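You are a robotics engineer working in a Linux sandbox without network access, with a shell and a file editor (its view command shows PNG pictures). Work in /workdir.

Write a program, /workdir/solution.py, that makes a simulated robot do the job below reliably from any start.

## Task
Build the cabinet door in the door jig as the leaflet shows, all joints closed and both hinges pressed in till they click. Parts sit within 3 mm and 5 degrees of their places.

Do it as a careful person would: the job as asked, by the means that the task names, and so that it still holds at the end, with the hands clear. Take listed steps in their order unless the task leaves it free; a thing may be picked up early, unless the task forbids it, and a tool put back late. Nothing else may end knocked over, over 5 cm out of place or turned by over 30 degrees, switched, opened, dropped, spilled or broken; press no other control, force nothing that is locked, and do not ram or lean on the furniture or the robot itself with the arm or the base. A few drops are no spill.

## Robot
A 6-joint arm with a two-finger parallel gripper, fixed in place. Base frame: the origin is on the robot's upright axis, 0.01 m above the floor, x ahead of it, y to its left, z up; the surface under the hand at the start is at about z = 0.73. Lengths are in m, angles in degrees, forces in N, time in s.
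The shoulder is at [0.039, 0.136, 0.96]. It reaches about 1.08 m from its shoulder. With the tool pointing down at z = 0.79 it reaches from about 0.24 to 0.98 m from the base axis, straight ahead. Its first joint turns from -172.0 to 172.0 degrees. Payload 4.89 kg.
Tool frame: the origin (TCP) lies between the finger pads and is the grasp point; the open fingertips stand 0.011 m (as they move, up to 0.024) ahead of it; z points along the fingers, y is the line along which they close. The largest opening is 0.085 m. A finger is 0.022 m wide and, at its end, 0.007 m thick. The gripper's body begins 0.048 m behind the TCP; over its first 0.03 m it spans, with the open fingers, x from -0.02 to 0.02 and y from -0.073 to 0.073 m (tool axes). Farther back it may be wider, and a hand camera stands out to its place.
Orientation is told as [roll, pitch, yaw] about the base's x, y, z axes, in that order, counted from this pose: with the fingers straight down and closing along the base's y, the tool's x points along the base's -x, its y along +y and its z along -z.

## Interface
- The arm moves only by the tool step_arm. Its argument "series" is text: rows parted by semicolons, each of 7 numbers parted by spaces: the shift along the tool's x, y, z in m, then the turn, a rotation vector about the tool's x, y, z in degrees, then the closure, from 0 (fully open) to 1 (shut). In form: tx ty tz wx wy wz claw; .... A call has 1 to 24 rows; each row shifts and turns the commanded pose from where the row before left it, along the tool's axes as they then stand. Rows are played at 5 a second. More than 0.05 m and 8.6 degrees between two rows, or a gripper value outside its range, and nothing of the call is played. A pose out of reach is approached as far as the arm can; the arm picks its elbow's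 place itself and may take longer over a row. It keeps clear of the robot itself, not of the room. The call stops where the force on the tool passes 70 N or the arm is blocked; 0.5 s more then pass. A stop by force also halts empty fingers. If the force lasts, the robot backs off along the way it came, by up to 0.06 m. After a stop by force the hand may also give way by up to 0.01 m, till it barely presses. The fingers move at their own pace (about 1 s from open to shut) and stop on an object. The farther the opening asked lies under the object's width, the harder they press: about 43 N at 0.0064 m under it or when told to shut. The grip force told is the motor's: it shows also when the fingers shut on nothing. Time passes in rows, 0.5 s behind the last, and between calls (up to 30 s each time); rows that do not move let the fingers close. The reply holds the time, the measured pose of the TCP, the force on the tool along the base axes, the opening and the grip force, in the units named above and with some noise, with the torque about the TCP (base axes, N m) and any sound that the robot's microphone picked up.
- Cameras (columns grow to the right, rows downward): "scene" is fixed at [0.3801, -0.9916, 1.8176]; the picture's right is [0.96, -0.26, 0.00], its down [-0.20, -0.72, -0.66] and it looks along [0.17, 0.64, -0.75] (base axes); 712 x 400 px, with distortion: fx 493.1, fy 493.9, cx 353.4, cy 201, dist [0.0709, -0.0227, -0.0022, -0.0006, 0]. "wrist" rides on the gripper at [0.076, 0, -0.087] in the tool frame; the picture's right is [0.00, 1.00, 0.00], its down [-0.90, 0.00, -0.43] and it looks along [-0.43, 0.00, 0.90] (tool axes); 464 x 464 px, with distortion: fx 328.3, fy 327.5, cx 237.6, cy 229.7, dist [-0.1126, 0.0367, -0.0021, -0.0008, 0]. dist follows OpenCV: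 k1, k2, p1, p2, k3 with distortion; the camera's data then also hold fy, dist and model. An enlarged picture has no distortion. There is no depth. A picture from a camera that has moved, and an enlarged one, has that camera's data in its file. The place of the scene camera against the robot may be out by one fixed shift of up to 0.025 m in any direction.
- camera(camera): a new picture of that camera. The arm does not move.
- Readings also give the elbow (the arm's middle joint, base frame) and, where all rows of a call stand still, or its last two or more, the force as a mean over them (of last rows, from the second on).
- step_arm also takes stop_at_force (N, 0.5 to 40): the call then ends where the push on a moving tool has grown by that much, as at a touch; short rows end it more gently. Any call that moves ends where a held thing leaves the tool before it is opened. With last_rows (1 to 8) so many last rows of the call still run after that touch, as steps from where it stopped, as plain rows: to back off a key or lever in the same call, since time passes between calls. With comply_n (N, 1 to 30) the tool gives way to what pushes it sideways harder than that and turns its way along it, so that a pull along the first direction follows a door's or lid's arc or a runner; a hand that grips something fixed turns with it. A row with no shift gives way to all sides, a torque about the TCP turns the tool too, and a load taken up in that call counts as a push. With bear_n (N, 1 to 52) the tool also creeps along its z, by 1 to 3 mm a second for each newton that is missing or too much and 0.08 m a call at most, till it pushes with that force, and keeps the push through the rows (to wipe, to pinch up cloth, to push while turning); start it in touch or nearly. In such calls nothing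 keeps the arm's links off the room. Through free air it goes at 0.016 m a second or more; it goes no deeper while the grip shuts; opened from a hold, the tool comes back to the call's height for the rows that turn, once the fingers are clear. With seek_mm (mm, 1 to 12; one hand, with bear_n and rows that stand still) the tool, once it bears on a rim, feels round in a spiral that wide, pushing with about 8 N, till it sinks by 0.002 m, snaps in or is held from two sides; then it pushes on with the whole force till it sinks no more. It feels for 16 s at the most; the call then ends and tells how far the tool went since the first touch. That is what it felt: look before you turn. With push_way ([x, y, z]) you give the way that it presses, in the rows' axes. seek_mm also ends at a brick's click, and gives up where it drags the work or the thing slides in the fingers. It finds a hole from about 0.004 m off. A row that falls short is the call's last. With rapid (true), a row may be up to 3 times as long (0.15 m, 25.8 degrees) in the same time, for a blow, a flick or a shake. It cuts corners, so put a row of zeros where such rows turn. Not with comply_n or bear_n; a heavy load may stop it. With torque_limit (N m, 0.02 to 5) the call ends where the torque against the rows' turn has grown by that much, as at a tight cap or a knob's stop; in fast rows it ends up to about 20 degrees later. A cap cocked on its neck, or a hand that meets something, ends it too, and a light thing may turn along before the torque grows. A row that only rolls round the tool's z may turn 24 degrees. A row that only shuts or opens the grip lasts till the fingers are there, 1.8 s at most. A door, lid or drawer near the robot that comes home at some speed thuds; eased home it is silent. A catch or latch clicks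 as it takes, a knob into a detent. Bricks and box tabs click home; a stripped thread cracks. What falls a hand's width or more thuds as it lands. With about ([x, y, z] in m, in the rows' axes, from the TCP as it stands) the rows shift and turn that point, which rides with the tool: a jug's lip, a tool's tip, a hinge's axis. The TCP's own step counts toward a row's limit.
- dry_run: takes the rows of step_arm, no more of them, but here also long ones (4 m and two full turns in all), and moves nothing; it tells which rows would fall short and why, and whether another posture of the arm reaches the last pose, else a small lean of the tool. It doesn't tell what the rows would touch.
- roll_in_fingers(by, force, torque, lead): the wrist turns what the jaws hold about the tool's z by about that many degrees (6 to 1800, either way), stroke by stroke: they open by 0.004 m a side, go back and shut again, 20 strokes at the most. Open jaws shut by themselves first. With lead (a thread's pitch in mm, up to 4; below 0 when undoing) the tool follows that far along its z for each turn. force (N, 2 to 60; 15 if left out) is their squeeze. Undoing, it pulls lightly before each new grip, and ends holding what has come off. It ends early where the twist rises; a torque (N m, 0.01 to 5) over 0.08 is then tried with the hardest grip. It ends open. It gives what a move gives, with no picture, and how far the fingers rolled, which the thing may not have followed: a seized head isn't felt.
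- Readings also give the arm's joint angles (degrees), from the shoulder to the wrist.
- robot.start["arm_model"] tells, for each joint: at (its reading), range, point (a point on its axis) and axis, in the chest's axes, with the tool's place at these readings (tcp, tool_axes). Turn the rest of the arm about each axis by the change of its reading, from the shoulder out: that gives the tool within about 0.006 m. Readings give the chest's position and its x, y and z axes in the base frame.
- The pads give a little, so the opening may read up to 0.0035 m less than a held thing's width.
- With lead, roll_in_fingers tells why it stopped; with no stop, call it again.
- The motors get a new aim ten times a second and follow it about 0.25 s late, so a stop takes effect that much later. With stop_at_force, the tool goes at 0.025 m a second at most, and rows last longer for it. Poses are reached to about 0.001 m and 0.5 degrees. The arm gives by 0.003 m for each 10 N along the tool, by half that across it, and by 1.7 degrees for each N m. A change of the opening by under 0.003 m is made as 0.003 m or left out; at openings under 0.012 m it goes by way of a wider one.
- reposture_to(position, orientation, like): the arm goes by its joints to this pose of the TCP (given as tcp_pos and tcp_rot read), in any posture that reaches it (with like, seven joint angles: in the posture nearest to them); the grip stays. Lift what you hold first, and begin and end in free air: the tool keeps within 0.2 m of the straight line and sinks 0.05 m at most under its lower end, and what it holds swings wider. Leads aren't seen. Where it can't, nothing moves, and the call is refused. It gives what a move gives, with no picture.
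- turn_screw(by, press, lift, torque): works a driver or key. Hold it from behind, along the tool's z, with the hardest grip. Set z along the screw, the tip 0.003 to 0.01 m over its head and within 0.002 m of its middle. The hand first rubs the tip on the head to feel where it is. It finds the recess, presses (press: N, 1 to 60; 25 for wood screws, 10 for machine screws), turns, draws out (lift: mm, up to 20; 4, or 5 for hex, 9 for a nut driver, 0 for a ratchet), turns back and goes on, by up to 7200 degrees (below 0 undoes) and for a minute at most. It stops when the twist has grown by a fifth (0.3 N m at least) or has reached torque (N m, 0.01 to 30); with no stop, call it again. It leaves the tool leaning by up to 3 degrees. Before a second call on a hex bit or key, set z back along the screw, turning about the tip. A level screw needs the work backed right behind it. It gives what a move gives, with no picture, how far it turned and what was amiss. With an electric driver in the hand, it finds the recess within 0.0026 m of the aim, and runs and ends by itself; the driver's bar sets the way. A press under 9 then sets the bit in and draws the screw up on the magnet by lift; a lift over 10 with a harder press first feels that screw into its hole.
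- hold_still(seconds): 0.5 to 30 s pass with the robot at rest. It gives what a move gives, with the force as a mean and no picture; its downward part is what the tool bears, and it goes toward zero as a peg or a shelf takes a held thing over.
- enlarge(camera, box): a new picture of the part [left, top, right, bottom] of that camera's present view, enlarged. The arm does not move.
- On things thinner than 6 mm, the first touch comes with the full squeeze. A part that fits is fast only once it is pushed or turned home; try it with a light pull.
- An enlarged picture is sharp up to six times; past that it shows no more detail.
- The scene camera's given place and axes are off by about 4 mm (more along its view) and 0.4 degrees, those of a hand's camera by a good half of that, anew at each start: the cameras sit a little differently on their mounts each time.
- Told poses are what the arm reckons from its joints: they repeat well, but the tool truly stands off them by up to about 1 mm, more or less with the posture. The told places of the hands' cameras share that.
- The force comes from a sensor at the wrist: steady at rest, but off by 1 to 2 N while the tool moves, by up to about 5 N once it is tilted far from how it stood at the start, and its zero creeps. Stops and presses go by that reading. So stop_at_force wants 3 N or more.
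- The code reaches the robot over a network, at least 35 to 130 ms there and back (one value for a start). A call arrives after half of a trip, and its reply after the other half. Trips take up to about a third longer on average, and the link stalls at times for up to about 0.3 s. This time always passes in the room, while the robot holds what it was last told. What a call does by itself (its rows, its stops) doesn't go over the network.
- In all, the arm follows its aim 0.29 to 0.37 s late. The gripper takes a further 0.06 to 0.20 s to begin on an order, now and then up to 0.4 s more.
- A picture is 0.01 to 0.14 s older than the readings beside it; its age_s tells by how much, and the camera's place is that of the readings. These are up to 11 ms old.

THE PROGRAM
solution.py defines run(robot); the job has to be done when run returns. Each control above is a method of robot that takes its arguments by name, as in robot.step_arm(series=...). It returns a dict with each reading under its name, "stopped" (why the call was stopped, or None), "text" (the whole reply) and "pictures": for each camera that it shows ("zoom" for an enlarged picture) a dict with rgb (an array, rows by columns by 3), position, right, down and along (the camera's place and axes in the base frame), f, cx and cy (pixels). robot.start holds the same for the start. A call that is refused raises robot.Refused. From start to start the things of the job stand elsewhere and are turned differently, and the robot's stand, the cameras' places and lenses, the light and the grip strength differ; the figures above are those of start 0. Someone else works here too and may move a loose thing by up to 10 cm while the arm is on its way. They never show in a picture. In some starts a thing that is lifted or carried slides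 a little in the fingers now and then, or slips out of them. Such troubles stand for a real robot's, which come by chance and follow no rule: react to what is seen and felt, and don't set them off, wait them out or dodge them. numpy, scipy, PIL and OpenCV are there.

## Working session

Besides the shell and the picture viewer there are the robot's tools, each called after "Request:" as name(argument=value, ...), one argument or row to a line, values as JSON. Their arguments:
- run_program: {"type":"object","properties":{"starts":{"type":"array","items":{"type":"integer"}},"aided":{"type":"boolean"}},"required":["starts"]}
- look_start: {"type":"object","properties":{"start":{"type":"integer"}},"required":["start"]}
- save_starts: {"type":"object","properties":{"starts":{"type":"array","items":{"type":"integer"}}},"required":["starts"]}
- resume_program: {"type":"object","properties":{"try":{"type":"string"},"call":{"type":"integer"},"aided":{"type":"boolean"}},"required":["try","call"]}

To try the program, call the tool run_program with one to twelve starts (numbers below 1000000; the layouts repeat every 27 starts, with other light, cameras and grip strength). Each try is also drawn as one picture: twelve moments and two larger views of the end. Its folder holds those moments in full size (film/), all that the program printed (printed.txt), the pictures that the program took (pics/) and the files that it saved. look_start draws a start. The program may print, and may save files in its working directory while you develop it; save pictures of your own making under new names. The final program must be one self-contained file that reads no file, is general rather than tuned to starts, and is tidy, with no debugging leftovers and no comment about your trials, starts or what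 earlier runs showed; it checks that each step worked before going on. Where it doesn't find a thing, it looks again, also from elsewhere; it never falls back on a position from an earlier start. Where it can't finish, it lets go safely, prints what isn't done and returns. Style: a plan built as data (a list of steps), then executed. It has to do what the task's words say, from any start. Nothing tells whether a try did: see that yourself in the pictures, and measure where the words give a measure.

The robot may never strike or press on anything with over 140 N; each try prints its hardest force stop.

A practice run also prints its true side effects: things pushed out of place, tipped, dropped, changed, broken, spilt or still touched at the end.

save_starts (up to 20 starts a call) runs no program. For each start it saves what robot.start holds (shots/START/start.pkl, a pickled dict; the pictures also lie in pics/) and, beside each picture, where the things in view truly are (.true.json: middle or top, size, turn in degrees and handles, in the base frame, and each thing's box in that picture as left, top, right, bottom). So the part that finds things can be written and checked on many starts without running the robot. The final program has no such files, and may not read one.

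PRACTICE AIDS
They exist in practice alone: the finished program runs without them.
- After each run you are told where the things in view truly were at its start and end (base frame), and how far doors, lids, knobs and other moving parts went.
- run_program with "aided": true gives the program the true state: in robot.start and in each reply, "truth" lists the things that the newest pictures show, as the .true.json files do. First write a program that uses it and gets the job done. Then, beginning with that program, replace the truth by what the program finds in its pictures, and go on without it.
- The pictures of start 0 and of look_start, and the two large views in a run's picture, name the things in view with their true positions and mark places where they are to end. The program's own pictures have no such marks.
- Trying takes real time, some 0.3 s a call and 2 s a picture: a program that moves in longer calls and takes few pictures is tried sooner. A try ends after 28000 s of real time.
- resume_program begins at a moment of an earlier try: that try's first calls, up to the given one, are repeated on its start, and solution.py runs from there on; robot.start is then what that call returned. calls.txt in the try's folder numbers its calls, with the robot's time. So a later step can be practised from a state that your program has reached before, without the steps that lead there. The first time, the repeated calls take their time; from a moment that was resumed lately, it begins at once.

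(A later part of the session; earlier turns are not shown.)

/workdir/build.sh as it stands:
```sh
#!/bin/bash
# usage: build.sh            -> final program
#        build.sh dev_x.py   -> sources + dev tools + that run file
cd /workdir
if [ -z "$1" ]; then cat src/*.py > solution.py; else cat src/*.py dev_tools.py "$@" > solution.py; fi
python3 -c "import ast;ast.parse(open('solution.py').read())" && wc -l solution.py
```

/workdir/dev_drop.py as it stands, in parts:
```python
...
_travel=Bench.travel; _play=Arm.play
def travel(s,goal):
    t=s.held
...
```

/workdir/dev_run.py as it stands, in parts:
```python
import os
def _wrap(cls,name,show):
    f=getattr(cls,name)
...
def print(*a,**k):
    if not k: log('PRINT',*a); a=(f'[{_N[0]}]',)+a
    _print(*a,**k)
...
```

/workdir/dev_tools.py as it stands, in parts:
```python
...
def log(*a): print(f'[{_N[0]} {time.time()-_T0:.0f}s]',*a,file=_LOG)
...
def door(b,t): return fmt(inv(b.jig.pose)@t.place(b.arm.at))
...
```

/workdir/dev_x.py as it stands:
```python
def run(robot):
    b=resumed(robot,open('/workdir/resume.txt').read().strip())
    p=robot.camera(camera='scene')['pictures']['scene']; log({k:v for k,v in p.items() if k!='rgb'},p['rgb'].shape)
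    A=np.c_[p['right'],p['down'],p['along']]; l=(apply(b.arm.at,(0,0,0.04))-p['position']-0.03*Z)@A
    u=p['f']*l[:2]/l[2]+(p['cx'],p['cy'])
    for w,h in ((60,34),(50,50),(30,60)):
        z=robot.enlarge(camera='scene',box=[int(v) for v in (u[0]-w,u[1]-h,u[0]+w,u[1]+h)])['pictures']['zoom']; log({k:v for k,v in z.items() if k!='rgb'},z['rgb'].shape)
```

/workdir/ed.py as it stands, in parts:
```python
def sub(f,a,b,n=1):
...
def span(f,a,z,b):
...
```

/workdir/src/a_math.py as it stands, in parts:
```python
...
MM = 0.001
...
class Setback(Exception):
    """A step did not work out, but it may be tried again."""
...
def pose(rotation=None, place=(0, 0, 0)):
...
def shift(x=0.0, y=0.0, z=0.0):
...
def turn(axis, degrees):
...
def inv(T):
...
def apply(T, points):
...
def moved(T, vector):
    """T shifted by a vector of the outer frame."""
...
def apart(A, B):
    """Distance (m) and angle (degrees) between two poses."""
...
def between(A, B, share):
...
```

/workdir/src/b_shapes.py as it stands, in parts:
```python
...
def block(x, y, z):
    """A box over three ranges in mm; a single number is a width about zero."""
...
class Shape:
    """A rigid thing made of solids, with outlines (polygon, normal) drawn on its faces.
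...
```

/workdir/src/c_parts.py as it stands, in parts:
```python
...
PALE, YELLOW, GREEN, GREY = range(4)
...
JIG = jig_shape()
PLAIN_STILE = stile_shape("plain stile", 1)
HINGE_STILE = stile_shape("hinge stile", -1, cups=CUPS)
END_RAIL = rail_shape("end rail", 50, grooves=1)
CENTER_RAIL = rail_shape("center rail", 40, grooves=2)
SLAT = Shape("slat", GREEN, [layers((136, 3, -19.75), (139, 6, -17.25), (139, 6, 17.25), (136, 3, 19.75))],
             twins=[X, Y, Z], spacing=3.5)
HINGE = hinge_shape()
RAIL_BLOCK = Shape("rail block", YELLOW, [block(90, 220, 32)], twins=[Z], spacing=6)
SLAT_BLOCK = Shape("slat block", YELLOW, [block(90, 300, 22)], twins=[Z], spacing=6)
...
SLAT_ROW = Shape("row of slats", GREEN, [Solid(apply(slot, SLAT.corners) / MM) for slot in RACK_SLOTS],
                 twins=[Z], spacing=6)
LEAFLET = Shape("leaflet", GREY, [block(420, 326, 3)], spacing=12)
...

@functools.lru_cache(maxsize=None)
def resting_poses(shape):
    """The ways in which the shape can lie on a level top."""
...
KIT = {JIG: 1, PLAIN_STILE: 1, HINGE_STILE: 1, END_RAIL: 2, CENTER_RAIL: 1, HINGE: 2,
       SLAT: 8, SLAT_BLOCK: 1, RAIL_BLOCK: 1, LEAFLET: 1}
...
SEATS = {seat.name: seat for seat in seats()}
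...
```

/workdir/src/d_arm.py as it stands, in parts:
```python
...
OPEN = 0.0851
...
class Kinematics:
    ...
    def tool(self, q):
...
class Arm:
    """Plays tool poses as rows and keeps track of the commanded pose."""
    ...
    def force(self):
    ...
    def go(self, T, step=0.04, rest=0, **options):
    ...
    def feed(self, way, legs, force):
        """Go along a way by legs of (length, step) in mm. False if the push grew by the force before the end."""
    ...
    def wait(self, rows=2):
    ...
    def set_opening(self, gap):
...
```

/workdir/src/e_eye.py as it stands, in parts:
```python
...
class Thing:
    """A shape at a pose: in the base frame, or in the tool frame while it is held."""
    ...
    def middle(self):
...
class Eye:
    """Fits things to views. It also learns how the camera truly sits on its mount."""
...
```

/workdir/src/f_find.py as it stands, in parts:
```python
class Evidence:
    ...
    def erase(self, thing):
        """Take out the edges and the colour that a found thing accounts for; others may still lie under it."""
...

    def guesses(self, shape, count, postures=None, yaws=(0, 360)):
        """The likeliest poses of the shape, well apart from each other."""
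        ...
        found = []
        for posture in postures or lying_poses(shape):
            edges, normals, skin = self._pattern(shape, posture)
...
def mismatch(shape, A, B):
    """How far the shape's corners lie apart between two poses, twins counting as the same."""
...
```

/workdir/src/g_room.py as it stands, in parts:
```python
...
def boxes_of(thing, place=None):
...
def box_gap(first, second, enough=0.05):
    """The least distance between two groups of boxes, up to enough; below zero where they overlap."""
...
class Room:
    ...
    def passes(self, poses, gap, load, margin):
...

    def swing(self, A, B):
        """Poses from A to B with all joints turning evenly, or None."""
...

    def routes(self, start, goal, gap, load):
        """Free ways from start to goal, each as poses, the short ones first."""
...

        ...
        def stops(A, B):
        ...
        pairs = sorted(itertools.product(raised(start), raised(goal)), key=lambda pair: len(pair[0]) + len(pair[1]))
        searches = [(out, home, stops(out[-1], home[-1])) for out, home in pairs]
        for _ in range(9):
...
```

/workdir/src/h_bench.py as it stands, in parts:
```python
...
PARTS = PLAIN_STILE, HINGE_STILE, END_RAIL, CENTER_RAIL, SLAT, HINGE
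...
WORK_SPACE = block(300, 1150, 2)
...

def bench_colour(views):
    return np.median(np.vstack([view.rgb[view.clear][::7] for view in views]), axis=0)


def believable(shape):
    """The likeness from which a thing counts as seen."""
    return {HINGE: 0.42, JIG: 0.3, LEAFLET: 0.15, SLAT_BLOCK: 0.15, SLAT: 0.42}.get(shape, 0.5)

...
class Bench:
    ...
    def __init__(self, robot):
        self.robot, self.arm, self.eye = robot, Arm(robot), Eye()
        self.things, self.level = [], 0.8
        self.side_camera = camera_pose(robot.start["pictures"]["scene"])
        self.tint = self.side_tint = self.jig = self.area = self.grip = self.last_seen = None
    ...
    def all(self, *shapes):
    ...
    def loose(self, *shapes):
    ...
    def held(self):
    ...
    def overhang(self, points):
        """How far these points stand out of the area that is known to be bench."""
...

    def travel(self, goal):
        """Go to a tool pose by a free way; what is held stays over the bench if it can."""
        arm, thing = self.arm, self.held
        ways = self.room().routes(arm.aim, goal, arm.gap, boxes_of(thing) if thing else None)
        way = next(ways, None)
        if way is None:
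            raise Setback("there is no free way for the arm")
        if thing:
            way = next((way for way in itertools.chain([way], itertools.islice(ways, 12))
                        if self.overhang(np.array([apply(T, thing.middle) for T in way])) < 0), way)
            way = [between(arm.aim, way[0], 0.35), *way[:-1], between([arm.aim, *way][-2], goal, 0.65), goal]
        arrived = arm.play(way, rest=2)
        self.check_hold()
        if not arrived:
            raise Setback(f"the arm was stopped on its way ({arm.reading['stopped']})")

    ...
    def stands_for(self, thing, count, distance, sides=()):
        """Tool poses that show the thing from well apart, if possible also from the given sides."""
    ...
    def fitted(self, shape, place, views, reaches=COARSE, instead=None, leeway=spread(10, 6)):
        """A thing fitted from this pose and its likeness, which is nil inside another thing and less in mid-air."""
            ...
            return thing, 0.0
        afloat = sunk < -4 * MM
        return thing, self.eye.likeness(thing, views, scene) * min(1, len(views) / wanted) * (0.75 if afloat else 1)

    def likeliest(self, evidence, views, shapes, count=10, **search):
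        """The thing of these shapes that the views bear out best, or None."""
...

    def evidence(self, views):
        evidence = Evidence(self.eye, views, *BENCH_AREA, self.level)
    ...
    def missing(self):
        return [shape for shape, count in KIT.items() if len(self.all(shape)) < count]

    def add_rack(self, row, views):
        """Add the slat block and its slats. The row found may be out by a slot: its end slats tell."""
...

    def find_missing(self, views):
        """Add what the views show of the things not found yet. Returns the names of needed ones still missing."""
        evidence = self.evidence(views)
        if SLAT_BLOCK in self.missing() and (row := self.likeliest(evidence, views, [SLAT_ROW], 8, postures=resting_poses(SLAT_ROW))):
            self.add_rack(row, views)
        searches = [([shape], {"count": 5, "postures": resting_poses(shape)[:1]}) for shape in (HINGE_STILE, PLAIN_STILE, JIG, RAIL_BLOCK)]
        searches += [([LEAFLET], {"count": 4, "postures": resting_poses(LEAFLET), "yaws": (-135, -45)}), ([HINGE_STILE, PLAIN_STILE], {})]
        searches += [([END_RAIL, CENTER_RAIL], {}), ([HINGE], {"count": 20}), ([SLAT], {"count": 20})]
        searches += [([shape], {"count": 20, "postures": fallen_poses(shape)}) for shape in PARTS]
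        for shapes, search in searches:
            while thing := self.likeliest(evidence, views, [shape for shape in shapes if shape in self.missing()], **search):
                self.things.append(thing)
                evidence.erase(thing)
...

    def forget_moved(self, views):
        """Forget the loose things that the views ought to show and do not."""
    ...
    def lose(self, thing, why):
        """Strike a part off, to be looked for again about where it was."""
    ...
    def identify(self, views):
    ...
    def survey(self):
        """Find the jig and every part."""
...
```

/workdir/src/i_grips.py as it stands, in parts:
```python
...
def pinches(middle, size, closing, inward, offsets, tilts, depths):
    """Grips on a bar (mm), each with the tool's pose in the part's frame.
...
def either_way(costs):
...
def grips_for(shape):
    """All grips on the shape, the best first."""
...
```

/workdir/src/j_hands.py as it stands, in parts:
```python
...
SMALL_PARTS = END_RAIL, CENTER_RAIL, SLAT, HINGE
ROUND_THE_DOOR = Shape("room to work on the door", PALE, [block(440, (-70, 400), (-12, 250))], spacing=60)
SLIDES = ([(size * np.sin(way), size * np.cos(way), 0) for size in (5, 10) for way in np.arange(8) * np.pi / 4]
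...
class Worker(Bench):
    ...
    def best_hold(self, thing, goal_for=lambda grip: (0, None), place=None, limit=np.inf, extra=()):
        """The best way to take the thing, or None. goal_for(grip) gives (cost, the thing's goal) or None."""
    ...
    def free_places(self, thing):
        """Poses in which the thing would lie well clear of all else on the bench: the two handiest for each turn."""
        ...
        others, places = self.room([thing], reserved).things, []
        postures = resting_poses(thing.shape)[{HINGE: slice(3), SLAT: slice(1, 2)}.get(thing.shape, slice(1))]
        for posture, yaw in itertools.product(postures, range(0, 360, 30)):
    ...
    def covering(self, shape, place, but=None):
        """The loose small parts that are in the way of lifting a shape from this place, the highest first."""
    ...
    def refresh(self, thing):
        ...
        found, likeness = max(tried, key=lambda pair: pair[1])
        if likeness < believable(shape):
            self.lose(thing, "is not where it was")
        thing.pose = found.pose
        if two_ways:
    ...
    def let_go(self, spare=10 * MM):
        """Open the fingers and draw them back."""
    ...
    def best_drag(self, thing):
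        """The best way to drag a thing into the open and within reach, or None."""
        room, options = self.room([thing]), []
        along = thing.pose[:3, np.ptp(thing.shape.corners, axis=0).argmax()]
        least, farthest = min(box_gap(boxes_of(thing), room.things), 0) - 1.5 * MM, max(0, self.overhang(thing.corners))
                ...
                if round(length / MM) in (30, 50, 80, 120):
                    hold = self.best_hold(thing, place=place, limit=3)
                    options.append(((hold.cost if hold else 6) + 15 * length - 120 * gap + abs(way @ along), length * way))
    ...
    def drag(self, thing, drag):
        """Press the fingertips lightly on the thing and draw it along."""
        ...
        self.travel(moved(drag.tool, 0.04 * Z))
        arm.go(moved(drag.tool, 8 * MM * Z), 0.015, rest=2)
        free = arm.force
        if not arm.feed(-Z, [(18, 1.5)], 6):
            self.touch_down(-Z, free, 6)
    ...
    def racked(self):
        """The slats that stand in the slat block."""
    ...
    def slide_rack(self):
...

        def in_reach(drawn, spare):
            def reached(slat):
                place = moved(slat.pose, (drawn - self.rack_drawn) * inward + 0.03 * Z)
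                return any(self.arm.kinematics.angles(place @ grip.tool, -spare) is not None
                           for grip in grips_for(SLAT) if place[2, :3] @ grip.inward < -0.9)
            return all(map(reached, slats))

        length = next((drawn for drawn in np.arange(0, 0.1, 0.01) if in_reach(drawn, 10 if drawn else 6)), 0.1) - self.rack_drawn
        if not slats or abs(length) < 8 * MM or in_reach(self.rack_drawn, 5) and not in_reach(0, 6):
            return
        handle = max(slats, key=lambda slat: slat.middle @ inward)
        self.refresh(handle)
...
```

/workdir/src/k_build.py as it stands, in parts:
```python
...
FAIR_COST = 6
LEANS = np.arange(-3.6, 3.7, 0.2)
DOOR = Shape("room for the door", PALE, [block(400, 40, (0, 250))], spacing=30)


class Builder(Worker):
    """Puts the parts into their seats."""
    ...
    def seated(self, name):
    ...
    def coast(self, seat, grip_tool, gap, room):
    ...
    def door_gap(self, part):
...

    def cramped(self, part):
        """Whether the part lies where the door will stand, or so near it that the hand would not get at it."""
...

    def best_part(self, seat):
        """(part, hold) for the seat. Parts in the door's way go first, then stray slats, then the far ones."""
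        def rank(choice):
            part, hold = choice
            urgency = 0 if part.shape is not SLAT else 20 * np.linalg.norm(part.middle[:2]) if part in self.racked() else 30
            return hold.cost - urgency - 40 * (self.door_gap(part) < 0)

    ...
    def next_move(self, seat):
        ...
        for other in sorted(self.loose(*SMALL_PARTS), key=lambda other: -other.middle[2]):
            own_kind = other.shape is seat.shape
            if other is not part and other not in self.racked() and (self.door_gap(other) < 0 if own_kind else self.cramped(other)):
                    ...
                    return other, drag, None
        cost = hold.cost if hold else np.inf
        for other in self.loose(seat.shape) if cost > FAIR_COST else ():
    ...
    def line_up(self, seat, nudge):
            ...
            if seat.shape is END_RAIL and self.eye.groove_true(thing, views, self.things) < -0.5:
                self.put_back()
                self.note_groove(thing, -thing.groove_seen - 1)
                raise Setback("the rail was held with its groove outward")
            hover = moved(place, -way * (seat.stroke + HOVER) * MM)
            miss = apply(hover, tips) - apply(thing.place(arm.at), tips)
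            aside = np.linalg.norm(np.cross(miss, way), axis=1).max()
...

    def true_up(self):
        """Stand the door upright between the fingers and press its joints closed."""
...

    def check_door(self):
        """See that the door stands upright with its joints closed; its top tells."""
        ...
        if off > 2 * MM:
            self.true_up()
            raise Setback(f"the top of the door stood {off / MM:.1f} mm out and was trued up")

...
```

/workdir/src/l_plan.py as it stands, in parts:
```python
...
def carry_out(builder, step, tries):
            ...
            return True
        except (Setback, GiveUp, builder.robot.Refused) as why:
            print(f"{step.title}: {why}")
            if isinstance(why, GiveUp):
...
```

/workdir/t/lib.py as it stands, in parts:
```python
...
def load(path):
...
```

```bash
cd /workdir && cat > /tmp/e.py <<'EOF'
from ed import *
# 1, 5: finding
sub('h','''    return {HINGE: 0.42, JIG: 0.3, LEAFLET: 0.15, SLAT_BLOCK: 0.15, SLAT: 0.42}.get(shape, 0.5)''',
'''    return {HINGE: 0.42, SLAT: 0.42, SLAT_ROW: 0.35, JIG: 0.3, LEAFLET: 0.15}.get(shape, 0.5)''')
sub('h','''        self.things, self.level = [], 0.8
        self.side_camera''','''        self.things, self.refuted, self.level = [], [], 0.8
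        self.side_camera''')
sub('h','''        afloat = sunk < -4 * MM
''','''        afloat = sunk < -4 * MM and shape in PARTS
''')
span('h','    def likeliest(','    def evidence(','''    def likeliest(self, evidence, views, shapes, count, postures, yaws=(0, 360)):
        """The thing of these shapes that the views bear out best, or None. Poses once refuted count less."""
        def merit(pair):
            thing, likeness = pair
            return likeness * 0.8 ** sum(shape is thing.shape and mismatch(shape, place, thing.pose) < 8 * MM
                                         for shape, place in self.refuted)

        tried = [self.fitted(shape, T, views) for shape in shapes if shape in self.missing()
                 for poses_of in postures for T in evidence.guesses(shape, count, poses_of(shape), yaws)]
        best = max(tried, key=merit, default=None)
        return best[0] if best and merit(best) > believable(best[0].shape) else None

''')
span('h','    def find_missing(','    def forget_moved(','''    def find_missing(self, views):
        """Add what the views show of the things not found yet. Returns the names of needed ones still missing."""
        evidence = self.evidence(views)
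        if row := self.likeliest(evidence, views, [SLAT_ROW], 8, [resting_poses]):
            self.add_rack(row, views)
        for search in SEARCHES_AFTER_A_FALL if self.jig else FIRST_SEARCHES + SEARCHES_AFTER_A_FALL:
            while thing := self.likeliest(evidence, views, *search):
                self.things.append(thing)
                evidence.erase(thing)
        return [shape.name for shape in self.missing() if shape not in (LEAFLET, RAIL_BLOCK, SLAT_ROW)]

''')
sub('h','''        return [shape for shape, count in KIT.items() if len(self.all(shape)) < count]''',
'''        shapes = [shape for shape, count in KIT.items() if len(self.all(shape)) < count]
        return shapes + [SLAT_ROW] * (SLAT_BLOCK in shapes)''')
sub('h','''

def bench_colour(''','''# Each search: the shapes, how many guesses to try, the kinds of posture and perhaps a range of yaws.
FIRST_SEARCHES = [*[([shape], 5, [usual_poses]) for shape in (HINGE_STILE, PLAIN_STILE, JIG, RAIL_BLOCK)],
                  ([LEAFLET], 4, [usual_poses], (-135, -45)),
                  ([HINGE_STILE, PLAIN_STILE], 10, [lying_poses]),
                  ([END_RAIL, CENTER_RAIL], 10, [lying_poses]),
                  ([HINGE], 20, [lying_poses])]
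SEARCHES_AFTER_A_FALL = [([shape], 16, [resting_poses, lying_poses, fallen_poses]) for shape in PARTS]


def bench_colour(''')
sub('c','''@functools.lru_cache(maxsize=None)
def lying_poses''','''def usual_poses(shape):
    return resting_poses(shape)[:1]


@functools.lru_cache(maxsize=None)
def lying_poses''')
sub('f','count, postures=None, yaws','count, postures, yaws')
sub('f','postures or lying_poses(shape)','postures')
sub('j','''        if likeness < believable(shape):
            self.lose(thing, "is not where it was")''','''        if likeness < believable(shape):
            self.refuted.append((shape, thing.pose))
            self.lose(thing, "is not where it was")''')
# 2: rack
span('j','        def in_reach(drawn, spare):','        handle = max(','''        def in_reach(drawn, spare):
            def reached(slat):
                tools = [moved(slat.pose, (drawn - self.rack_drawn) * inward) @ grip.tool for grip in grips_for(SLAT)]
                return any(self.arm.kinematics.angles(tool, -spare) is not None for tool in tools if tool[2, 2] < -0.99)
            return all(map(reached, slats))

        length = next((drawn for drawn in np.arange(0, 0.13, 0.01) if in_reach(drawn, 14 if drawn else 12)), 0.13) - self.rack_drawn
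        if not slats or abs(length) < 8 * MM or in_reach(self.rack_drawn, 10) and not in_reach(0, 12):
            return
''')
sub('j','''        room, options = self.room([thing]), []
        along''','''        if thing in self.racked():
            return None
        room, options = self.room([thing]), []
        along''')
sub('j','''        arm.go(moved(drag.tool, 8 * MM * Z), 0.015, rest=2)
        free = arm.force
        if not arm.feed(-Z, [(18, 1.5)], 6):''','''        free = arm.force
        if not arm.feed(-Z, [(32, 4), (18, 1.5)], 6) and apart(arm.at, drag.tool)[0] < 8 * MM:''')
sub('k','''            urgency = 0 if part.shape is not SLAT else 20 * np.linalg.norm(part.middle[:2]) if part in self.racked() else 30
            return hold.cost - urgency - 40 * (self.door_gap(part) < 0)''','''            stray = part.shape is SLAT and part not in self.racked()
            distance = np.linalg.norm(part.middle[:2]) if part in self.racked() else 0
            return self.door_gap(part) >= 0, not stray, hold.cost - 200 * distance''')
# 4: low carries
span('g','    def swing(','    def routes(','''    def swing(self, A, B, straight):
        """Poses from A to B with all joints turning evenly, or with the TCP kept to a straight line; or None."""
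        start, end = self.kinematics.angles(A, slack=5), self.kinematics.angles(B)
        if start is None or end is None:
            return None
        count = int(np.abs(end - start).max()) + 2
        fine = [self.kinematics.tool(q) for q in np.linspace(start, end, count)[1:-1]]
        if straight:
            fine = [pose(T[:3, :3], place) for T, place in zip(fine, np.linspace(A[:3, 3], B[:3, 3], count)[1:])]
            angles = [self.kinematics.angles(T, slack=5) for T in (A, *fine, B)]
            if any(q is None for q in angles) or np.abs(np.diff(angles, axis=0)).max() > 20:
                return None
        poses = [A]
        for T, following in zip(fine, fine[1:] + [B]):
            distance, angle = apart(poses[-1], following)
            if distance > 0.042 or angle > 7:
                poses.append(T)
        return poses[1:] + [B]

''')
span('g','        searches = [(out, home',None,'''        searches = [(out, home, straight, stops(out[-1], home[-1]))
                    for out, home in pairs for straight in ((False,) if load is None else (True, False))]
        for _ in range(9):
            for out, home, straight, choices in searches:
                corners = [out[-1], *next(choices, []), home[-1]]
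                legs = [self.swing(a, b, straight) for a, b in zip(corners, corners[1:])]
                if all(leg and self.passes(leg[::3] + leg[1::3] + leg[2::3], gap, load, margin) for leg in legs):
                    way = out + [T for leg in legs for T in leg] + home[-2::-1]
                    thirds = [between(a, b, share) for a, b in zip(way, way[1:]) for share in (0.33, 0.67)]
                    if self.passes(thirds[2:], gap, load, margin / 2):
                        yield way[1:]


''')
span('h','    def travel(','        arrived = ','''    def travel(self, goal):
        """Go to a tool pose by a free way; what is held stays low and over the bench if it can."""
        def risk(poses):
            track = np.array([apply(T, thing.middle) for T in poses])
            return np.sum(track[:, 2] - self.level) + 200 * max(0, self.overhang(track) + 0.02)

        arm, thing = self.arm, self.held
        ways = list(itertools.islice(self.room().routes(arm.aim, goal, arm.gap, boxes_of(thing) if thing else None), 12 if thing else 1))
        if not ways:
            raise Setback("there is no free way for the arm")
        way = ways[0]
        if thing:
            way = min(ways, key=risk)
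            way = [between(arm.aim, way[0], 0.35), *way[:-1], between([arm.aim, *way][-2], goal, 0.65), goal]
''')
# 3: true up rails
span('k','    def true_up(','    def check_door(','''    def true_up(self, part, closing):
        """Stand a rail or the whole door upright between the fingers, closing along an axis, and press it down."""
        arm, part.pose = self.arm, self.jig.pose @ part.seat.pose
        top = part.shape.corners[part.shape.corners[:, 2] > part.shape.corners[:, 2].max() - 10 * MM]
        size = np.array([*np.ptp(top[:, :2], axis=0), np.ptp(part.shape.corners[:, 2])]) / MM
        room = self.room([part])
        grip = next((grip for grip in pinches(np.zeros(3), size, closing, -Z, {0: 0}, either_way({0: 0, 20: 0}), {14: 0})
                     if room.passes([part.pose @ grip.tool @ shift(z=-back) for back in (0, 0.05)], grip.width + 0.03, None, MM)), None)
        if grip is None:
            raise Setback(f"the hand cannot get at the top of the {part.seat.name}")
        tool, arm.opening = part.pose @ grip.tool, grip.width + 0.03
        self.travel(tool @ shift(z=-0.05))
        arm.go(tool, 4 * MM, rest=1, stop_at_force=10)
        for opening in (grip.width + 0.02, grip.width + 0.011, grip.width + 0.006, 0):
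            arm.set_opening(opening)
        arm.feed(-Z, [(15, 1.5)], 20)
        arm.wait()
        arm.go(moved(arm.aim, 0.3 * MM * max(arm.force[2], 0) * Z), 2 * MM, rest=2)
        for spare in (3, 7, 20):
            arm.set_opening(grip.width + spare * MM)
        arm.go(tool @ shift(z=-0.05), 0.01)

''')
sub('k','            self.true_up()\n','            self.true_up(stile, Y)\n')
sub('k','''                self.put_back()
                raise Setback(f"the {name} would not go in")''','''                self.put_back()
                for rail, closing in itertools.product(map(self.seated, seat.joints), (X, Y)):
                    if rail.shape in (END_RAIL, CENTER_RAIL):
                        self.true_up(rail, closing)
                raise Setback(f"the {name} would not go in")''')
# 6
sub('l','''        except (Setback, GiveUp, builder.robot.Refused) as why:
''','''        except (Setback, GiveUp, builder.robot.Refused, ValueError, LookupError, ArithmeticError, cv2.error) as why:
''')
sub('dev_run.py','''    if not k: log('PRINT',*a); a=''','''    if not k and sys.exc_info()[0] not in (None,Setback,GiveUp): log(traceback.format_exc())
    if not k: log('PRINT',*a); a=''')
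sub('dev_run.py','import os\n','import os,sys\n')
EOF
PYTHONPATH=. python3 /tmp/e.py && ./build.sh dev_run.py && cat t/x2.py t/x3.py | head -60; ls t/*.py | tr '\n' ' '
```

```text
2404 solution.py
exec(open('/workdir/t/lib.py').read())
b=offline('026_start5/ck794.pkl'); t,=b.loose(HINGE); seat=SEATS['right hinge']
def chain(b,t,seat):
    o=[]
    for i in range(5):
        t0=time.time()
        try: p,h,s=b.next_move(seat)
        except Setback as e: o.append('FAIL %.0fs'%(time.time()-t0)); b.things.append(t); break
        o.append(f'{"seat" if s else int(np.argmax([(h.goal[2,:3]@T[2,:3]) for T in resting_poses(HINGE)]))} {h.cost:.1f} {time.time()-t0:.0f}s')
        if s: break
        p.pose=h.goal
    return o
for k in (2,3,1):
  for xy in ((.88,.31),(.68,-.1),(.97,-.1)):
    for yaw in (-134,-40,50,140):
        T=turn(Z,yaw)@resting_poses(HINGE)[k]; t.pose=shift(*(xy-apply(T,HINGE.middle)[:2]),b.level)@T; print(k,xy,yaw,chain(b,t,seat),flush=True)
exec(open('/workdir/t/lib.py').read())
def mk(a):
    st=pickle.load(open(f't/state{a}.pkl','rb')); r=R(); r.start=dict(pickle.load(open('shots/0/start.pkl','rb')),arm_model=st['model']); b=Builder(r); restore(b,st); return b
for a in range(12):
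  o=[]
  for roll in (90,-90):
    b=mk(a); t,=b.all(PLAIN_STILE); 
    sgn=np.sign(t.pose[:3,1]@b.jig.pose[:3,1])
    t.pose=laid(PLAIN_STILE,t.pose@turn(X,roll*sgn),b.level)
    b.things=[x for x in b.things if x.shape not in (END_RAIL,CENTER_RAIL)]
    o.append([(h:=b.best_part(s)[1]) and round(h.cost,1) for s in [SEATS['plain stile']]+DETOURS[PLAIN_STILE]])
  h=b.best_hold(t); gaps=[round(box_gap(boxes_of(t),boxes_of(x))*1e3) for x in b.all(JIG,HINGE_STILE)]
  t.pose=b.jig.pose@DETOURS[PLAIN_STILE][0].pose; h2=b.best_part(SEATS['plain stile'])[1]
  print(a,str(o).replace('np.float64',''),h and round(h.cost,1),gaps,[sum(b.into(s,t)(g) is not None for g in grips_for(PLAIN_STILE) if g.width>.03) for s in DETOURS[PLAIN_STILE]],h2 and (round(h2.cost,1),apart(h2.rock,np.eye(4))[1].round()),(inv(b.jig.pose)@b.all(HINGE_STILE)[0].pose)[:2,3])
t/col.py t/cups.py t/dims.py t/f1.py t/f2.py t/f3.py t/foc.py t/g.py t/i1.py t/lib.py t/m1.py t/m2.py t/m3.py t/p1.py t/x.py t/x2.py t/x3.py t/x4.py 
```

```bash
cd /workdir && cat > t/sim.py <<'EOF'
# plan-level simulation: no vision, no physics
exec(open('/workdir/t/lib.py').read())
EV=[]
def _play(a,poses,rest=0,**k):
    a.aim=poses[-1]; a.track=list(poses); return True
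Arm.play=_play; Arm.at=property(lambda a:a.aim); Arm.gap=property(lambda a:a.opening or getattr(a,'w',0))
Arm.angles=property(lambda a:a.kinematics.angles(a.aim,20))
def _refresh(s,t): 
    st=s.stands_for(t,2,max(0.2,1.6*t.shape.radius))
    if len(st)<2: EV.append('FEWSTANDS')
    for T in st: s.travel(T)
Builder.refresh=_refresh
def _grasp(s,t,h):
    t.pose=t.pose@h.twin; s.arm.opening=h.opening; s.travel(h.start); s.arm.aim=t.pose@h.rock@h.grip.tool; s.arm.opening=0; s.arm.w=h.grip.width
    s.grip,s.taken_from=h.grip,t.pose; t.pose,t.held=inv(h.grip.tool),True; EV.append('%s %.0f'%(t.shape.name[:1]+t.shape.name.split()[-1][0],h.cost))
Builder.grasp=_grasp
def _put(s,p):
    t=s.held; s.travel(moved(p,0.04*Z)@inv(t.pose)); s.arm.aim=p@inv(t.pose); s.let_go(); EV.append('aside')
Builder.put_down=_put
def _drag(s,t,d):
    s.arm.opening=d.gap; s.arm.w=0; s.travel(moved(d.tool,0.04*Z)); t.pose=moved(t.pose,d.vector); s.arm.aim=moved(s.arm.aim,d.vector); EV.append('drag%.0f'%(np.linalg.norm(d.vector)*1e3))
Builder.drag=_drag
def _join(s,seat,n):
    c=s.coast(seat,inv(s.held.pose),s.grip.width,s.room()) or 0
    s.arm.aim=moved(s.jig.pose@seat.pose,c*MM*Z)@inv(s.held.pose); return True
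Builder.lower=Builder.press=_join
Builder.inspect=lambda s,t:setattr(s,'target',None)
_la=Builder.look_at
Builder.snap=lambda s,*a:[]
Eye.fit=lambda *a,**k:None; Eye.likeness=lambda *a:1
_tr=Builder.travel; HI={}
def _travel(s,g):
    t=s.held; a=s.arm.aim; t0=time.time(); _tr(s,g)
    if t:
        P=np.array([apply(T,t.middle) for T in s.arm.track]); HI.setdefault(t.shape.name,[]).append((round((P[:,2].max()-s.level)*100),len(P),round(s.overhang(P)*100),round(time.time()-t0)))
Builder.travel=_travel
def fit(b,name,tries=4):
    for i in range(tries):
        try: b.install(name); return True
        except Setback as e:
            EV.append('!'+str(e))
            if b.last_seen is not None: return False
    return False
EOF
cat > t/s1.py <<'EOF'
exec(open('/workdir/t/sim.py').read())
for a in map(int,sys.argv[1:]):
    b=mk(a); b.arm.opening=OPEN; HI.clear(); EV.clear(); t0=time.time()
    for name in list(SEATS)[1:]:
        if name=='hinge stile':
            for r in ('left rail','center rail','right rail'):
                for c in (X,Y):
                    try: b.true_up(b.seated(r),c)
                    except Setback as e: EV.append(f'!TRUE {r} {c}')
        d=b.rack_drawn
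        if not fit(b,name): EV.append('FAIL '+name); break
        if d!=b.rack_drawn: EV.append('rack %.0f'%(b.rack_drawn*100))
    try: b.true_up(b.seated('hinge stile'),Y)
    except Exception as e: EV.append(f'!TRUE {e}')
    print(a,'%.0fs'%(time.time()-t0),' '.join(EV),'\n   ',{k[:7]:np.max(v,0).tolist() for k,v in HI.items()},flush=True)
EOF
(python3 t/s1.py 0 2 4 6 8 10 12 14 16 > /tmp/a.txt 2>&1 &) ; timeout 560 python3 t/s1.py 1 3 5 7 9 11 13 15 2>&1 | tail -30; cat /tmp/a.txt | tail -30
```

```text
Traceback (most recent call last):
  File "/workdir/t/s1.py", line 3, in <module>
    b=mk(a); b.arm.opening=OPEN; HI.clear(); EV.clear(); t0=time.time()
  File "<string>", line 82, in mk
  File "solution.py", line 1831, in __init__
    super().__init__(robot)
    ~~~~~~~~~~~~~~~~^^^^^^^
  File "solution.py", line 1518, in __init__
    super().__init__(robot)
    ~~~~~~~~~~~~~~~~^^^^^^^
  File "solution.py", line 1130, in __init__
    self.robot, self.arm, self.eye = robot, Arm(robot), Eye()
                                            ~~~^^^^^^^
  File "solution.py", line 485, in __init__
    self.aim = self.at
               ^^^^^^^
  File "<string>", line 6, in <lambda>
AttributeError: 'Arm' object has no attribute 'aim'
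Traceback (most recent call last):
  File "/workdir/t/s1.py", line 3, in <module>
    b=mk(a); b.arm.opening=OPEN; HI.clear(); EV.clear(); t0=time.time()
  File "<string>", line 82, in mk
  File "solution.py", line 1831, in __init__
    super().__init__(robot)
    ~~~~~~~~~~~~~~~~^^^^^^^
  File "solution.py", line 1518, in __init__
    super().__init__(robot)
    ~~~~~~~~~~~~~~~~^^^^^^^
  File "solution.py", line 1130, in __init__
    self.robot, self.arm, self.eye = robot, Arm(robot), Eye()
                                            ~~~^^^^^^^
  File "solution.py", line 485, in __init__
    self.aim = self.at
               ^^^^^^^
  File "<string>", line 6, in <lambda>
AttributeError: 'Arm' object has no attribute 'aim'
```

```bash
cd /workdir && sed -i 's/^Arm.play=_play;/Arm.aim=np.eye(4); Arm.opening=OPEN; Arm.play=_play;/' t/sim.py && export OMP_NUM_THREADS=1 OPENBLAS_NUM_THREADS=1 && (python3 t/s1.py 0 2 4 6 8 10 12 14 16 > /tmp/a.txt 2>&1 &) ; timeout 560 python3 t/s1.py 1 3 5 7 9 11 13 15 2>&1 | tail -30; cat /tmp/a.txt | tail -30
```

```text
Traceback (most recent call last):
  File "/workdir/t/s1.py", line 11, in <module>
    if not fit(b,name): EV.append('FAIL '+name); break
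           ~~~^^^^^^^^
  File "<string>", line 39, in fit
  File "solution.py", line 2092, in install
    self.fetch(seat)
    ~~~~~~~~~~^^^^^^
  File "solution.py", line 1949, in fetch
    thing, means, self.target = self.next_move(seat)
                                ~~~~~~~~~~~~~~^^^^^^
  File "solution.py", line 1928, in next_move
    if move := self.move_aside(other):
               ~~~~~~~~~~~~~~~^^^^^^^
  File "solution.py", line 1894, in move_aside
    if hold := self.hold_aside(thing, limit):
               ~~~~~~~~~~~~~~~^^^^^^^^^^^^^^
  File "solution.py", line 1880, in hold_aside
    places = self.free_places(thing)
  File "solution.py", line 1571, in free_places
    if self.overhang(apply(place, thing.shape.corners)) < 0 and (gap := box_gap(boxes_of(thing, place), others)) > 0.015:
       ~~~~~~~~~~~~~^^^^^^^^^^^^^^^^^^^^^^^^^^^^^^^^^^^
  File "solution.py", line 1152, in overhang
    return (points[:, :2] @ self.area[:, :2].T + self.area[:, 2]).max()
                            ~~~~~~~~~^^^^^^^
TypeError: 'NoneType' object is not subscriptable
```

```bash
cd /workdir && pkill -f s1.py; cat >> t/sim.py <<'EOF'
_mk=mk
def mk(a):
    b=_mk(a); corners=np.vstack([t.corners for t in b.things]+[b.jig.middle+WORK_SPACE.corners])
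    b.area=ConvexHull(corners[corners[:,2]<b.level+0.03,:2]).equations; b.arm.opening=OPEN; return b
EOF
export OMP_NUM_THREADS=1 OPENBLAS_NUM_THREADS=1 && (python3 t/s1.py 0 2 4 6 8 10 12 14 16 > /tmp/a.txt 2>&1 &) ; (python3 t/s1.py 1 3 5 7 9 11 13 15 > /tmp/b.txt 2>&1 &); sleep 400; cat /tmp/a.txt /tmp/b.txt | tail -40
```

```text
0 34s ps 0 cr 5 er 0 er 6 ss 1 ss 0 ss 0 ss 0 ss 1 ss 0 ss 0 ss 0 hs 0 ch 0 ch 2 
    {'plain s': [14, 7, -14, 0], 'center ': [23, 46, -7, 2], 'end rai': [25, 29, -3, 1], 'slat': [34, 36, -3, 2], 'hinge s': [35, 19, -7, 1], 'cup hin': [28, 32, -4, 1]}
2 67s drag30 cr 2 aside drag30 drag30 drag30 ps 0 cr 0 er 0 drag30 er 0 ss 0 ss 1 rack 8 ss 0 ss 0 ss 0 ss 0 rack 0 ss 1 ss 0 ss 0 ss 0 hs 0 ch 1 ch 2 
    {'center ': [23, 29, -10, 1], 'plain s': [13, 32, -4, 1], 'end rai': [33, 31, -4, 1], 'slat': [34, 20, -5, 1], 'hinge s': [28, 19, -3, 1], 'cup hin': [38, 24, -6, 1]}
4 71s er 0 aside drag120 er 0 aside ps 0 cr 0 er 0 er 0 ss 0 ss 3 rack 12 ss 0 ss 0 ss 0 ss 0 ss 1 rack 0 ss 0 ss 0 ss 0 hs 0 ch 1 ch 0 
    {'end rai': [23, 33, -5, 2], 'plain s': [13, 33, -4, 1], 'center ': [23, 50, -14, 2], 'slat': [33, 40, -4, 2], 'hinge s': [33, 38, -3, 2], 'cup hin': [28, 51, -4, 2]}
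6 35s er 0 aside drag30 drag30 drag30 drag30 ps 0 cr 0 er 0 er 2 ss 0 ss 1 rack 9 ss 0 ss 0 ss 0 ss 0 rack 0 ss 1 ss 0 ss 0 ss 0 hs 0 ch 0 ch 1 
    {'end rai': [25, 31, -8, 2], 'plain s': [13, 32, -3, 1], 'center ': [25, 29, -10, 1], 'slat': [34, 20, -3, 1], 'hinge s': [35, 19, -4, 1], 'cup hin': [28, 22, -4, 1]}
8 35s ps 0 cr 2 er 2 er 2 ss 0 ss 1 rack 6 ss 0 ss 0 ss 0 rack 0 ss 0 ss 1 ss 0 ss 0 ss 0 hs 0 ch 3 ch 2 
    {'plain s': [13, 31, -6, 1], 'center ': [23, 34, -10, 1], 'end rai': [23, 27, -6, 1], 'slat': [34, 38, -3, 2], 'hinge s': [28, 19, -6, 1], 'cup hin': [28, 42, -4, 1]}
10 36s cr 0 aside er 4 aside ps 0 cr 0 er 1 er 6 ss 1 ss 0 ss 0 ss 0 ss 1 ss 0 ss 0 ss 0 hs 0 ch 2 ch 2 
    {'center ': [23, 25, -3, 1], 'end rai': [25, 32, -8, 2], 'plain s': [9, 5, -17, 0], 'slat': [34, 20, -3, 1], 'hinge s': [35, 19, -7, 1], 'cup hin': [28, 46, -8, 2]}
12 67s er 6 aside ps 0 cr 0 er 0 er 3 ss 0 ss 1 rack 10 ss 0 ss 0 ss 0 ss 0 rack 0 ss 1 ss 0 ss 0 ss 0 hs 0 ch 0 drag30 ch 1 
    {'end rai': [33, 36, -7, 2], 'plain s': [14, 7, -11, 0], 'center ': [25, 34, -11, 1], 'slat': [34, 36, -2, 2], 'hinge s': [35, 35, -3, 2], 'cup hin': [38, 58, -4, 2]}
14 27s er 0 aside ps 0 cr 0 er 0 er 0 ss 0 ss 3 rack 13 ss 0 ss 0 ss 0 ss 0 ss 1 rack 0 ss 0 ss 0 ss 0 hs 0 ch 0 ch 1 
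    {'end rai': [23, 25, -3, 1], 'plain s': [13, 33, -13, 1], 'center ': [18, 29, -10, 1], 'slat': [34, 41, -4, 2], 'hinge s': [35, 19, -3, 1], 'cup hin': [28, 20, -3, 1]}
1 144s er 0 aside drag30 drag30 drag30 drag30 ps 0 cr 8 er 0 ch 4 aside er 2 ss 1 ss 0 ss 0 ss 0 ss 1 ss 0 ss 0 ss 0 hs 0 ch 1 ch 2 
    {'end rai': [23, 26, -4, 1], 'plain s': [14, 7, -14, 0], 'center ': [25, 24, -17, 1], 'cup hin': [38, 48, -4, 1], 'slat': [34, 36, -4, 2], 'hinge s': [28, 19, -3, 1]}
3 37s er 0 aside ps 0 cr 0 er 0 er 0 ss 0 ss 1 rack 7 ss 0 ss 0 ss 0 rack 0 ss 0 ss 1 ss 0 ss 0 ss 0 hs 0 ch 1 ch 2 
    {'end rai': [23, 34, -8, 2], 'plain s': [14, 8, -10, 0], 'center ': [23, 43, -11, 1], 'slat': [42, 36, -3, 2], 'hinge s': [28, 19, -3, 1], 'cup hin': [38, 27, -3, 1]}
5 39s er 6 aside ps 0 cr 1 er 0 er 0 ss 0 ss 1 rack 3 ss 0 ss 0 rack 0 ss 0 ss 0 ss 1 ss 0 ss 0 ss 0 hs 0 ch 1 ch 2 
    {'end rai': [25, 36, -8, 1], 'plain s': [15, 7, -15, 0], 'center ': [23, 27, -12, 1], 'slat': [34, 37, -3, 2], 'hinge s': [35, 19, -5, 1], 'cup hin': [28, 48, -4, 2]}
7 38s ch 0 aside er 9 aside ps 0 cr 0 er 5 er 0 ss 0 ss 1 rack 11 ss 0 ss 0 ss 0 ss 0 rack 0 ss 1 ss 0 ss 0 ss 0 hs 0 ch 0 ch 1 
    {'cup hin': [28, 34, -4, 1], 'end rai': [31, 34, -4, 2], 'plain s': [13, 32, -6, 1], 'center ': [18, 33, -10, 1], 'slat': [34, 20, -5, 1], 'hinge s': [28, 19, -3, 1]}
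9 39s ch 2 aside ps 0 cr 0 er 0 er 0 ss 1 ss 0 ss 0 ss 0 ss 1 ss 0 ss 0 ss 0 hs 0 ch 2 ch 2 
    {'cup hin': [38, 61, -7, 2], 'plain s': [9, 5, -14, 0], 'center ': [18, 35, -2, 1], 'end rai': [31, 29, -3, 2], 'slat': [34, 38, -3, 2], 'hinge s': [28, 19, -3, 1]}
11 42s er 0 aside cr 0 aside er 0 aside ps 0 cr 0 er 0 er 0 ss 1 ss 0 ss 0 ss 0 ss 1 ss 0 ss 0 ss 0 hs 0 ch 4 ch 2 
    {'end rai': [25, 27, -5, 1], 'center ': [23, 43, -8, 2], 'plain s': [16, 32, -11, 1], 'slat': [34, 32, -4, 2], 'hinge s': [28, 19, -4, 1], 'cup hin': [28, 29, -4, 1]}
13 52s er 0 aside er 6 aside ps 0 cr 4 er 0 er 0 aside er 0 ss 0 ss 3 rack 5 ss 0 ss 2 rack 0 ss 0 ss 0 ss 1 ss 0 ss 0 ss 0 hs 0 ch 4 ch 3 aside ch 0 
    {'end rai': [25, 25, -3, 1], 'plain s': [13, 35, -4, 1], 'center ': [23, 36, -9, 1], 'slat': [34, 45, -3, 2], 'hinge s': [28, 19, -4, 1], 'cup hin': [23, 30, -2, 1]}
```

```bash
cd /workdir && cat /tmp/a.txt /tmp/b.txt | grep "^1[56] " ; cat > /tmp/q.py <<'EOF'
exec(open('/workdir/t/sim.py').read())
for a in (1,2,4,6,12):
    b=mk(a)
    for t in b.loose(END_RAIL,CENTER_RAIL,HINGE):
        if b.cramped(t):
            h=b.best_hold(t); pl=b.free_places(t)
            print(a,t.shape.name,door(b,t),'gap %.0f'%(b.door_gap(t)*1e3),'hold',h and round(h.cost,1),'with door',(h:=b.best_hold(t,extra=[Thing(DOOR,b.jig.pose)])) and round(h.cost,1),'places',len(pl),'aside',bool(b.move_aside(t)),'cov',[x.shape.name for x in b.covering(t.shape,t.pose,t)],'r %.2f'%np.linalg.norm(t.middle[:2]))
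EOF
python3 /tmp/q.py
```

```text
1 end rail [4.4, 76.1, 5.9] [-92.52, -29.08, 30.32] gap -19 hold 0.0 with door None places 18 aside True cov [] r 0.83
1 center rail [-22.7, -70.4, -2.4] [-69.73, 69.16, -70.54] gap 29 hold None with door None places 20 aside False cov [] r 0.68
2 end rail [-162.3, 68.3, 3.9] [-82.16, -57.91, 71.12] gap 12 hold 2.2 with door 3.2 places 0 aside False cov [] r 0.86
2 center rail [-43.8, 135.3, -3.6] [-52.15, 89.66, -88.08] gap 62 hold 2.0 with door None places 4 aside True cov [] r 0.94
4 center rail [-16.8, -67.1, 4.8] [-56.66, -83.67, 69.61] gap 11 hold None with door None places 14 aside False cov [] r 0.76
4 end rail [-22.5, 92.9, 5.0] [-3.55, -118.72, 130.96] gap -18 hold 0.0 with door None places 12 aside True cov [] r 0.92
4 end rail [-188.6, 109.8, -2.5] [-77.91, -52.3, 49.78] gap 37 hold 0.1 with door None places 12 aside True cov [] r 0.93
6 end rail [-19.4, 26.5, 9.2] [-89.42, -14.67, 13.56] gap -19 hold 0.0 with door None places 6 aside True cov [] r 0.82
6 center rail [-128.5, 147.4, -3.3] [-85.08, 35.23, -35.53] gap 53 hold 0.0 with door None places 6 aside True cov [] r 0.93
12 end rail [-96.9, 114.3, -2.8] [-63.89, -76.05, 74.37] gap 59 hold 0.0 with door None places 4 aside True cov [] r 0.91
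```

```bash
cd /workdir && cat > /tmp/e.py <<'EOF'
from ed import *
sub('k','''DOOR = Shape("room for the door", PALE, [block(400, 40, (0, 250))], spacing=30)
''','')
sub('j','ROUND_THE_DOOR = Shape','''DOOR = Shape("room for the door", PALE, [block(400, 40, (0, 250))], spacing=30)
ROUND_THE_DOOR = Shape''')
sub('j','hold = self.best_hold(thing, place=place, limit=3)','hold = self.best_hold(thing, place=place, limit=3, extra=[Thing(DOOR, self.jig.pose)])')
span('k','    def cramped(','    def best_part(','''    def cramped(self, part, limit):
        """Whether the part lies where the door will stand, or so near it that taking it would cost over the limit."""
        gap = self.door_gap(part)
        return gap < 0 or gap < 0.1 and not self.best_hold(part, limit=limit, extra=[Thing(DOOR, self.jig.pose)])

''')
span('k','            own_kind = other.shape','        cost = hold.cost if','''            in_the_way = self.door_gap(other) < 0
            if other is part or other in self.racked() or not (in_the_way or other.shape is not seat.shape and self.cramped(other, 3)):
                continue
            if move := self.move_aside(other):
                return *move, None
            if self.laid_aside.count(other) < 4 and (in_the_way or other.shape in (SLAT, HINGE) and self.cramped(other, FAIR_COST)):
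                if drag := self.best_drag(other):
                    return other, drag, None
''')
EOF
PYTHONPATH=. python3 /tmp/e.py && export OMP_NUM_THREADS=1 OPENBLAS_NUM_THREADS=1 && (python3 t/s1.py 2 4 6 12 16 > /tmp/a.txt 2>&1 &) ; python3 t/s1.py 1 15 > /tmp/b.txt 2>&1; cat > t/s2.py <<'EOF'
exec(open('/workdir/t/lib.py').read())
for run in sys.argv[1:]:
    b,V,d=load(f'runs/{run}/survey.pkl'); V=[v for v in V if isinstance(v,HandView) and v.f<400][:18]; t0=time.time()
    print(run,len(V),b.identify(V),'%.0fs'%(time.time()-t0),[(t.shape.name[:6],round(err(t))) for t in b.things if err(t)>4],flush=True)
EOF
python3 t/s2.py 032_start39 032_start43; grep -v "^  " /tmp/a.txt /tmp/b.txt -h
```

```text
032_start39 18 [] 47s [('leafle', 15), ('cup hi', 10)]
032_start43 18 [] 47s [('slat', 4), ('leafle', 18)]
2 34s cr 2 aside ps 0 er 2 aside cr 0 er 0 er 0 ss 0 ss 1 rack 8 ss 0 ss 0 ss 0 ss 0 rack 0 ss 1 ss 0 ss 0 ss 0 hs 0 ch 1 ch 2 
4 71s er 0 aside er 0 aside ps 0 cr 0 er 0 er 0 ss 0 ss 3 rack 12 ss 0 ss 0 ss 0 ss 0 ss 1 rack 0 ss 0 ss 0 ss 0 hs 0 ch 1 ch 0 
6 27s er 0 aside ps 0 cr 0 er 0 er 2 ss 0 ss 1 rack 9 ss 0 ss 0 ss 0 ss 0 rack 0 ss 1 ss 0 ss 0 ss 0 hs 0 ch 0 ch 1 
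1 67s er 0 aside ps 0 cr 9 aside cr 0 er 0 ch 4 aside er 2 ss 1 ss 0 ss 0 ss 0 ss 1 ss 0 ss 0 ss 0 hs 0 ch 1 ch 2 
15 35s er 0 aside ps 0 cr 0 er 0 er 0 aside er 0 ss 1 ss 0 ss 0 ss 0 ss 1 ss 0 ss 0 ss 0 hs 0 ch 2 ch 2 
```

```bash
cd /workdir && cat > t/s3.py <<'EOF'
# random falls, plan level
exec(open('/workdir/t/sim.py').read())
def case(seed):
    D=np.random.default_rng(seed); a=int(D.integers(17)); b=mk(a); names=list(SEATS)[1:]
    n=int(D.choice(15,p=np.array([2,1,1,1,.5,.5,.5,.5,.5,.5,.5,.5,2,2,2])/15)); seat=SEATS[names[n]]
    build_to(b,n)
    for t in b.loose(*SMALL_PARTS):
        if t not in b.racked() and b.cramped(t,3) and n>3 and (pl:=b.free_places(t)): t.pose=pl[0]
    t=min(b.loose(seat.shape),key=lambda t:np.linalg.norm(t.middle[:2])); src=t.middle; dst=apply(b.jig.pose@seat.pose,t.shape.middle)
    R=resting_poses(t.shape); ks={PLAIN_STILE:[1,1,1,1,0,2],HINGE_STILE:[0,0,0,1,1,1,2,3],SLAT:[1],HINGE:[0,0,1,2,2,3,4]}.get(t.shape,[0,0,0,0,0,1])
    k=int(D.choice(ks))
    for _ in range(3000):
        p=(src+(dst-src)*D.random())[:2]+D.normal(0,.05,2); T=turn(Z,D.uniform(0,360))@R[k]; T=shift(*(p-apply(T,t.shape.middle)[:2]),b.level)@T
        if b.overhang(apply(T,t.shape.corners))<0.03 and box_gap(boxes_of(t,T),b.room([t]).things)>0: break
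    else: return None
    t.pose=T; return b,t,seat,a,k
if __name__=='__main__' and len(sys.argv)>2:
  for seed in range(int(sys.argv[1]),int(sys.argv[2])):
    if not (c:=case(seed)): continue
    b,t,seat,a,k=c; EV.clear(); t0=time.time(); w=(apply(inv(b.jig.pose),t.middle)[:2]*1e3).round().tolist(); r=np.linalg.norm(t.middle[:2])
    try: ok=fit(b,seat.name)
    except Exception: ok=False; EV.append(traceback.format_exc()[-200:])
    print(seed,'OK' if ok else 'FAIL','' if t.seat else 'LEFT',a,t.shape.name,k,w,'%.2f'%r,'%.0fs'%(time.time()-t0),' '.join(EV)[:200],flush=True)
EOF
export OMP_NUM_THREADS=1 OPENBLAS_NUM_THREADS=1; (nohup nice python3 t/s3.py 0 300 > /tmp/mc.txt 2>&1 &); ./build.sh dev_run.py dev_drop.py; mkdir -p bak/033; cp src/* bak/033/
```

```text
2422 solution.py
```

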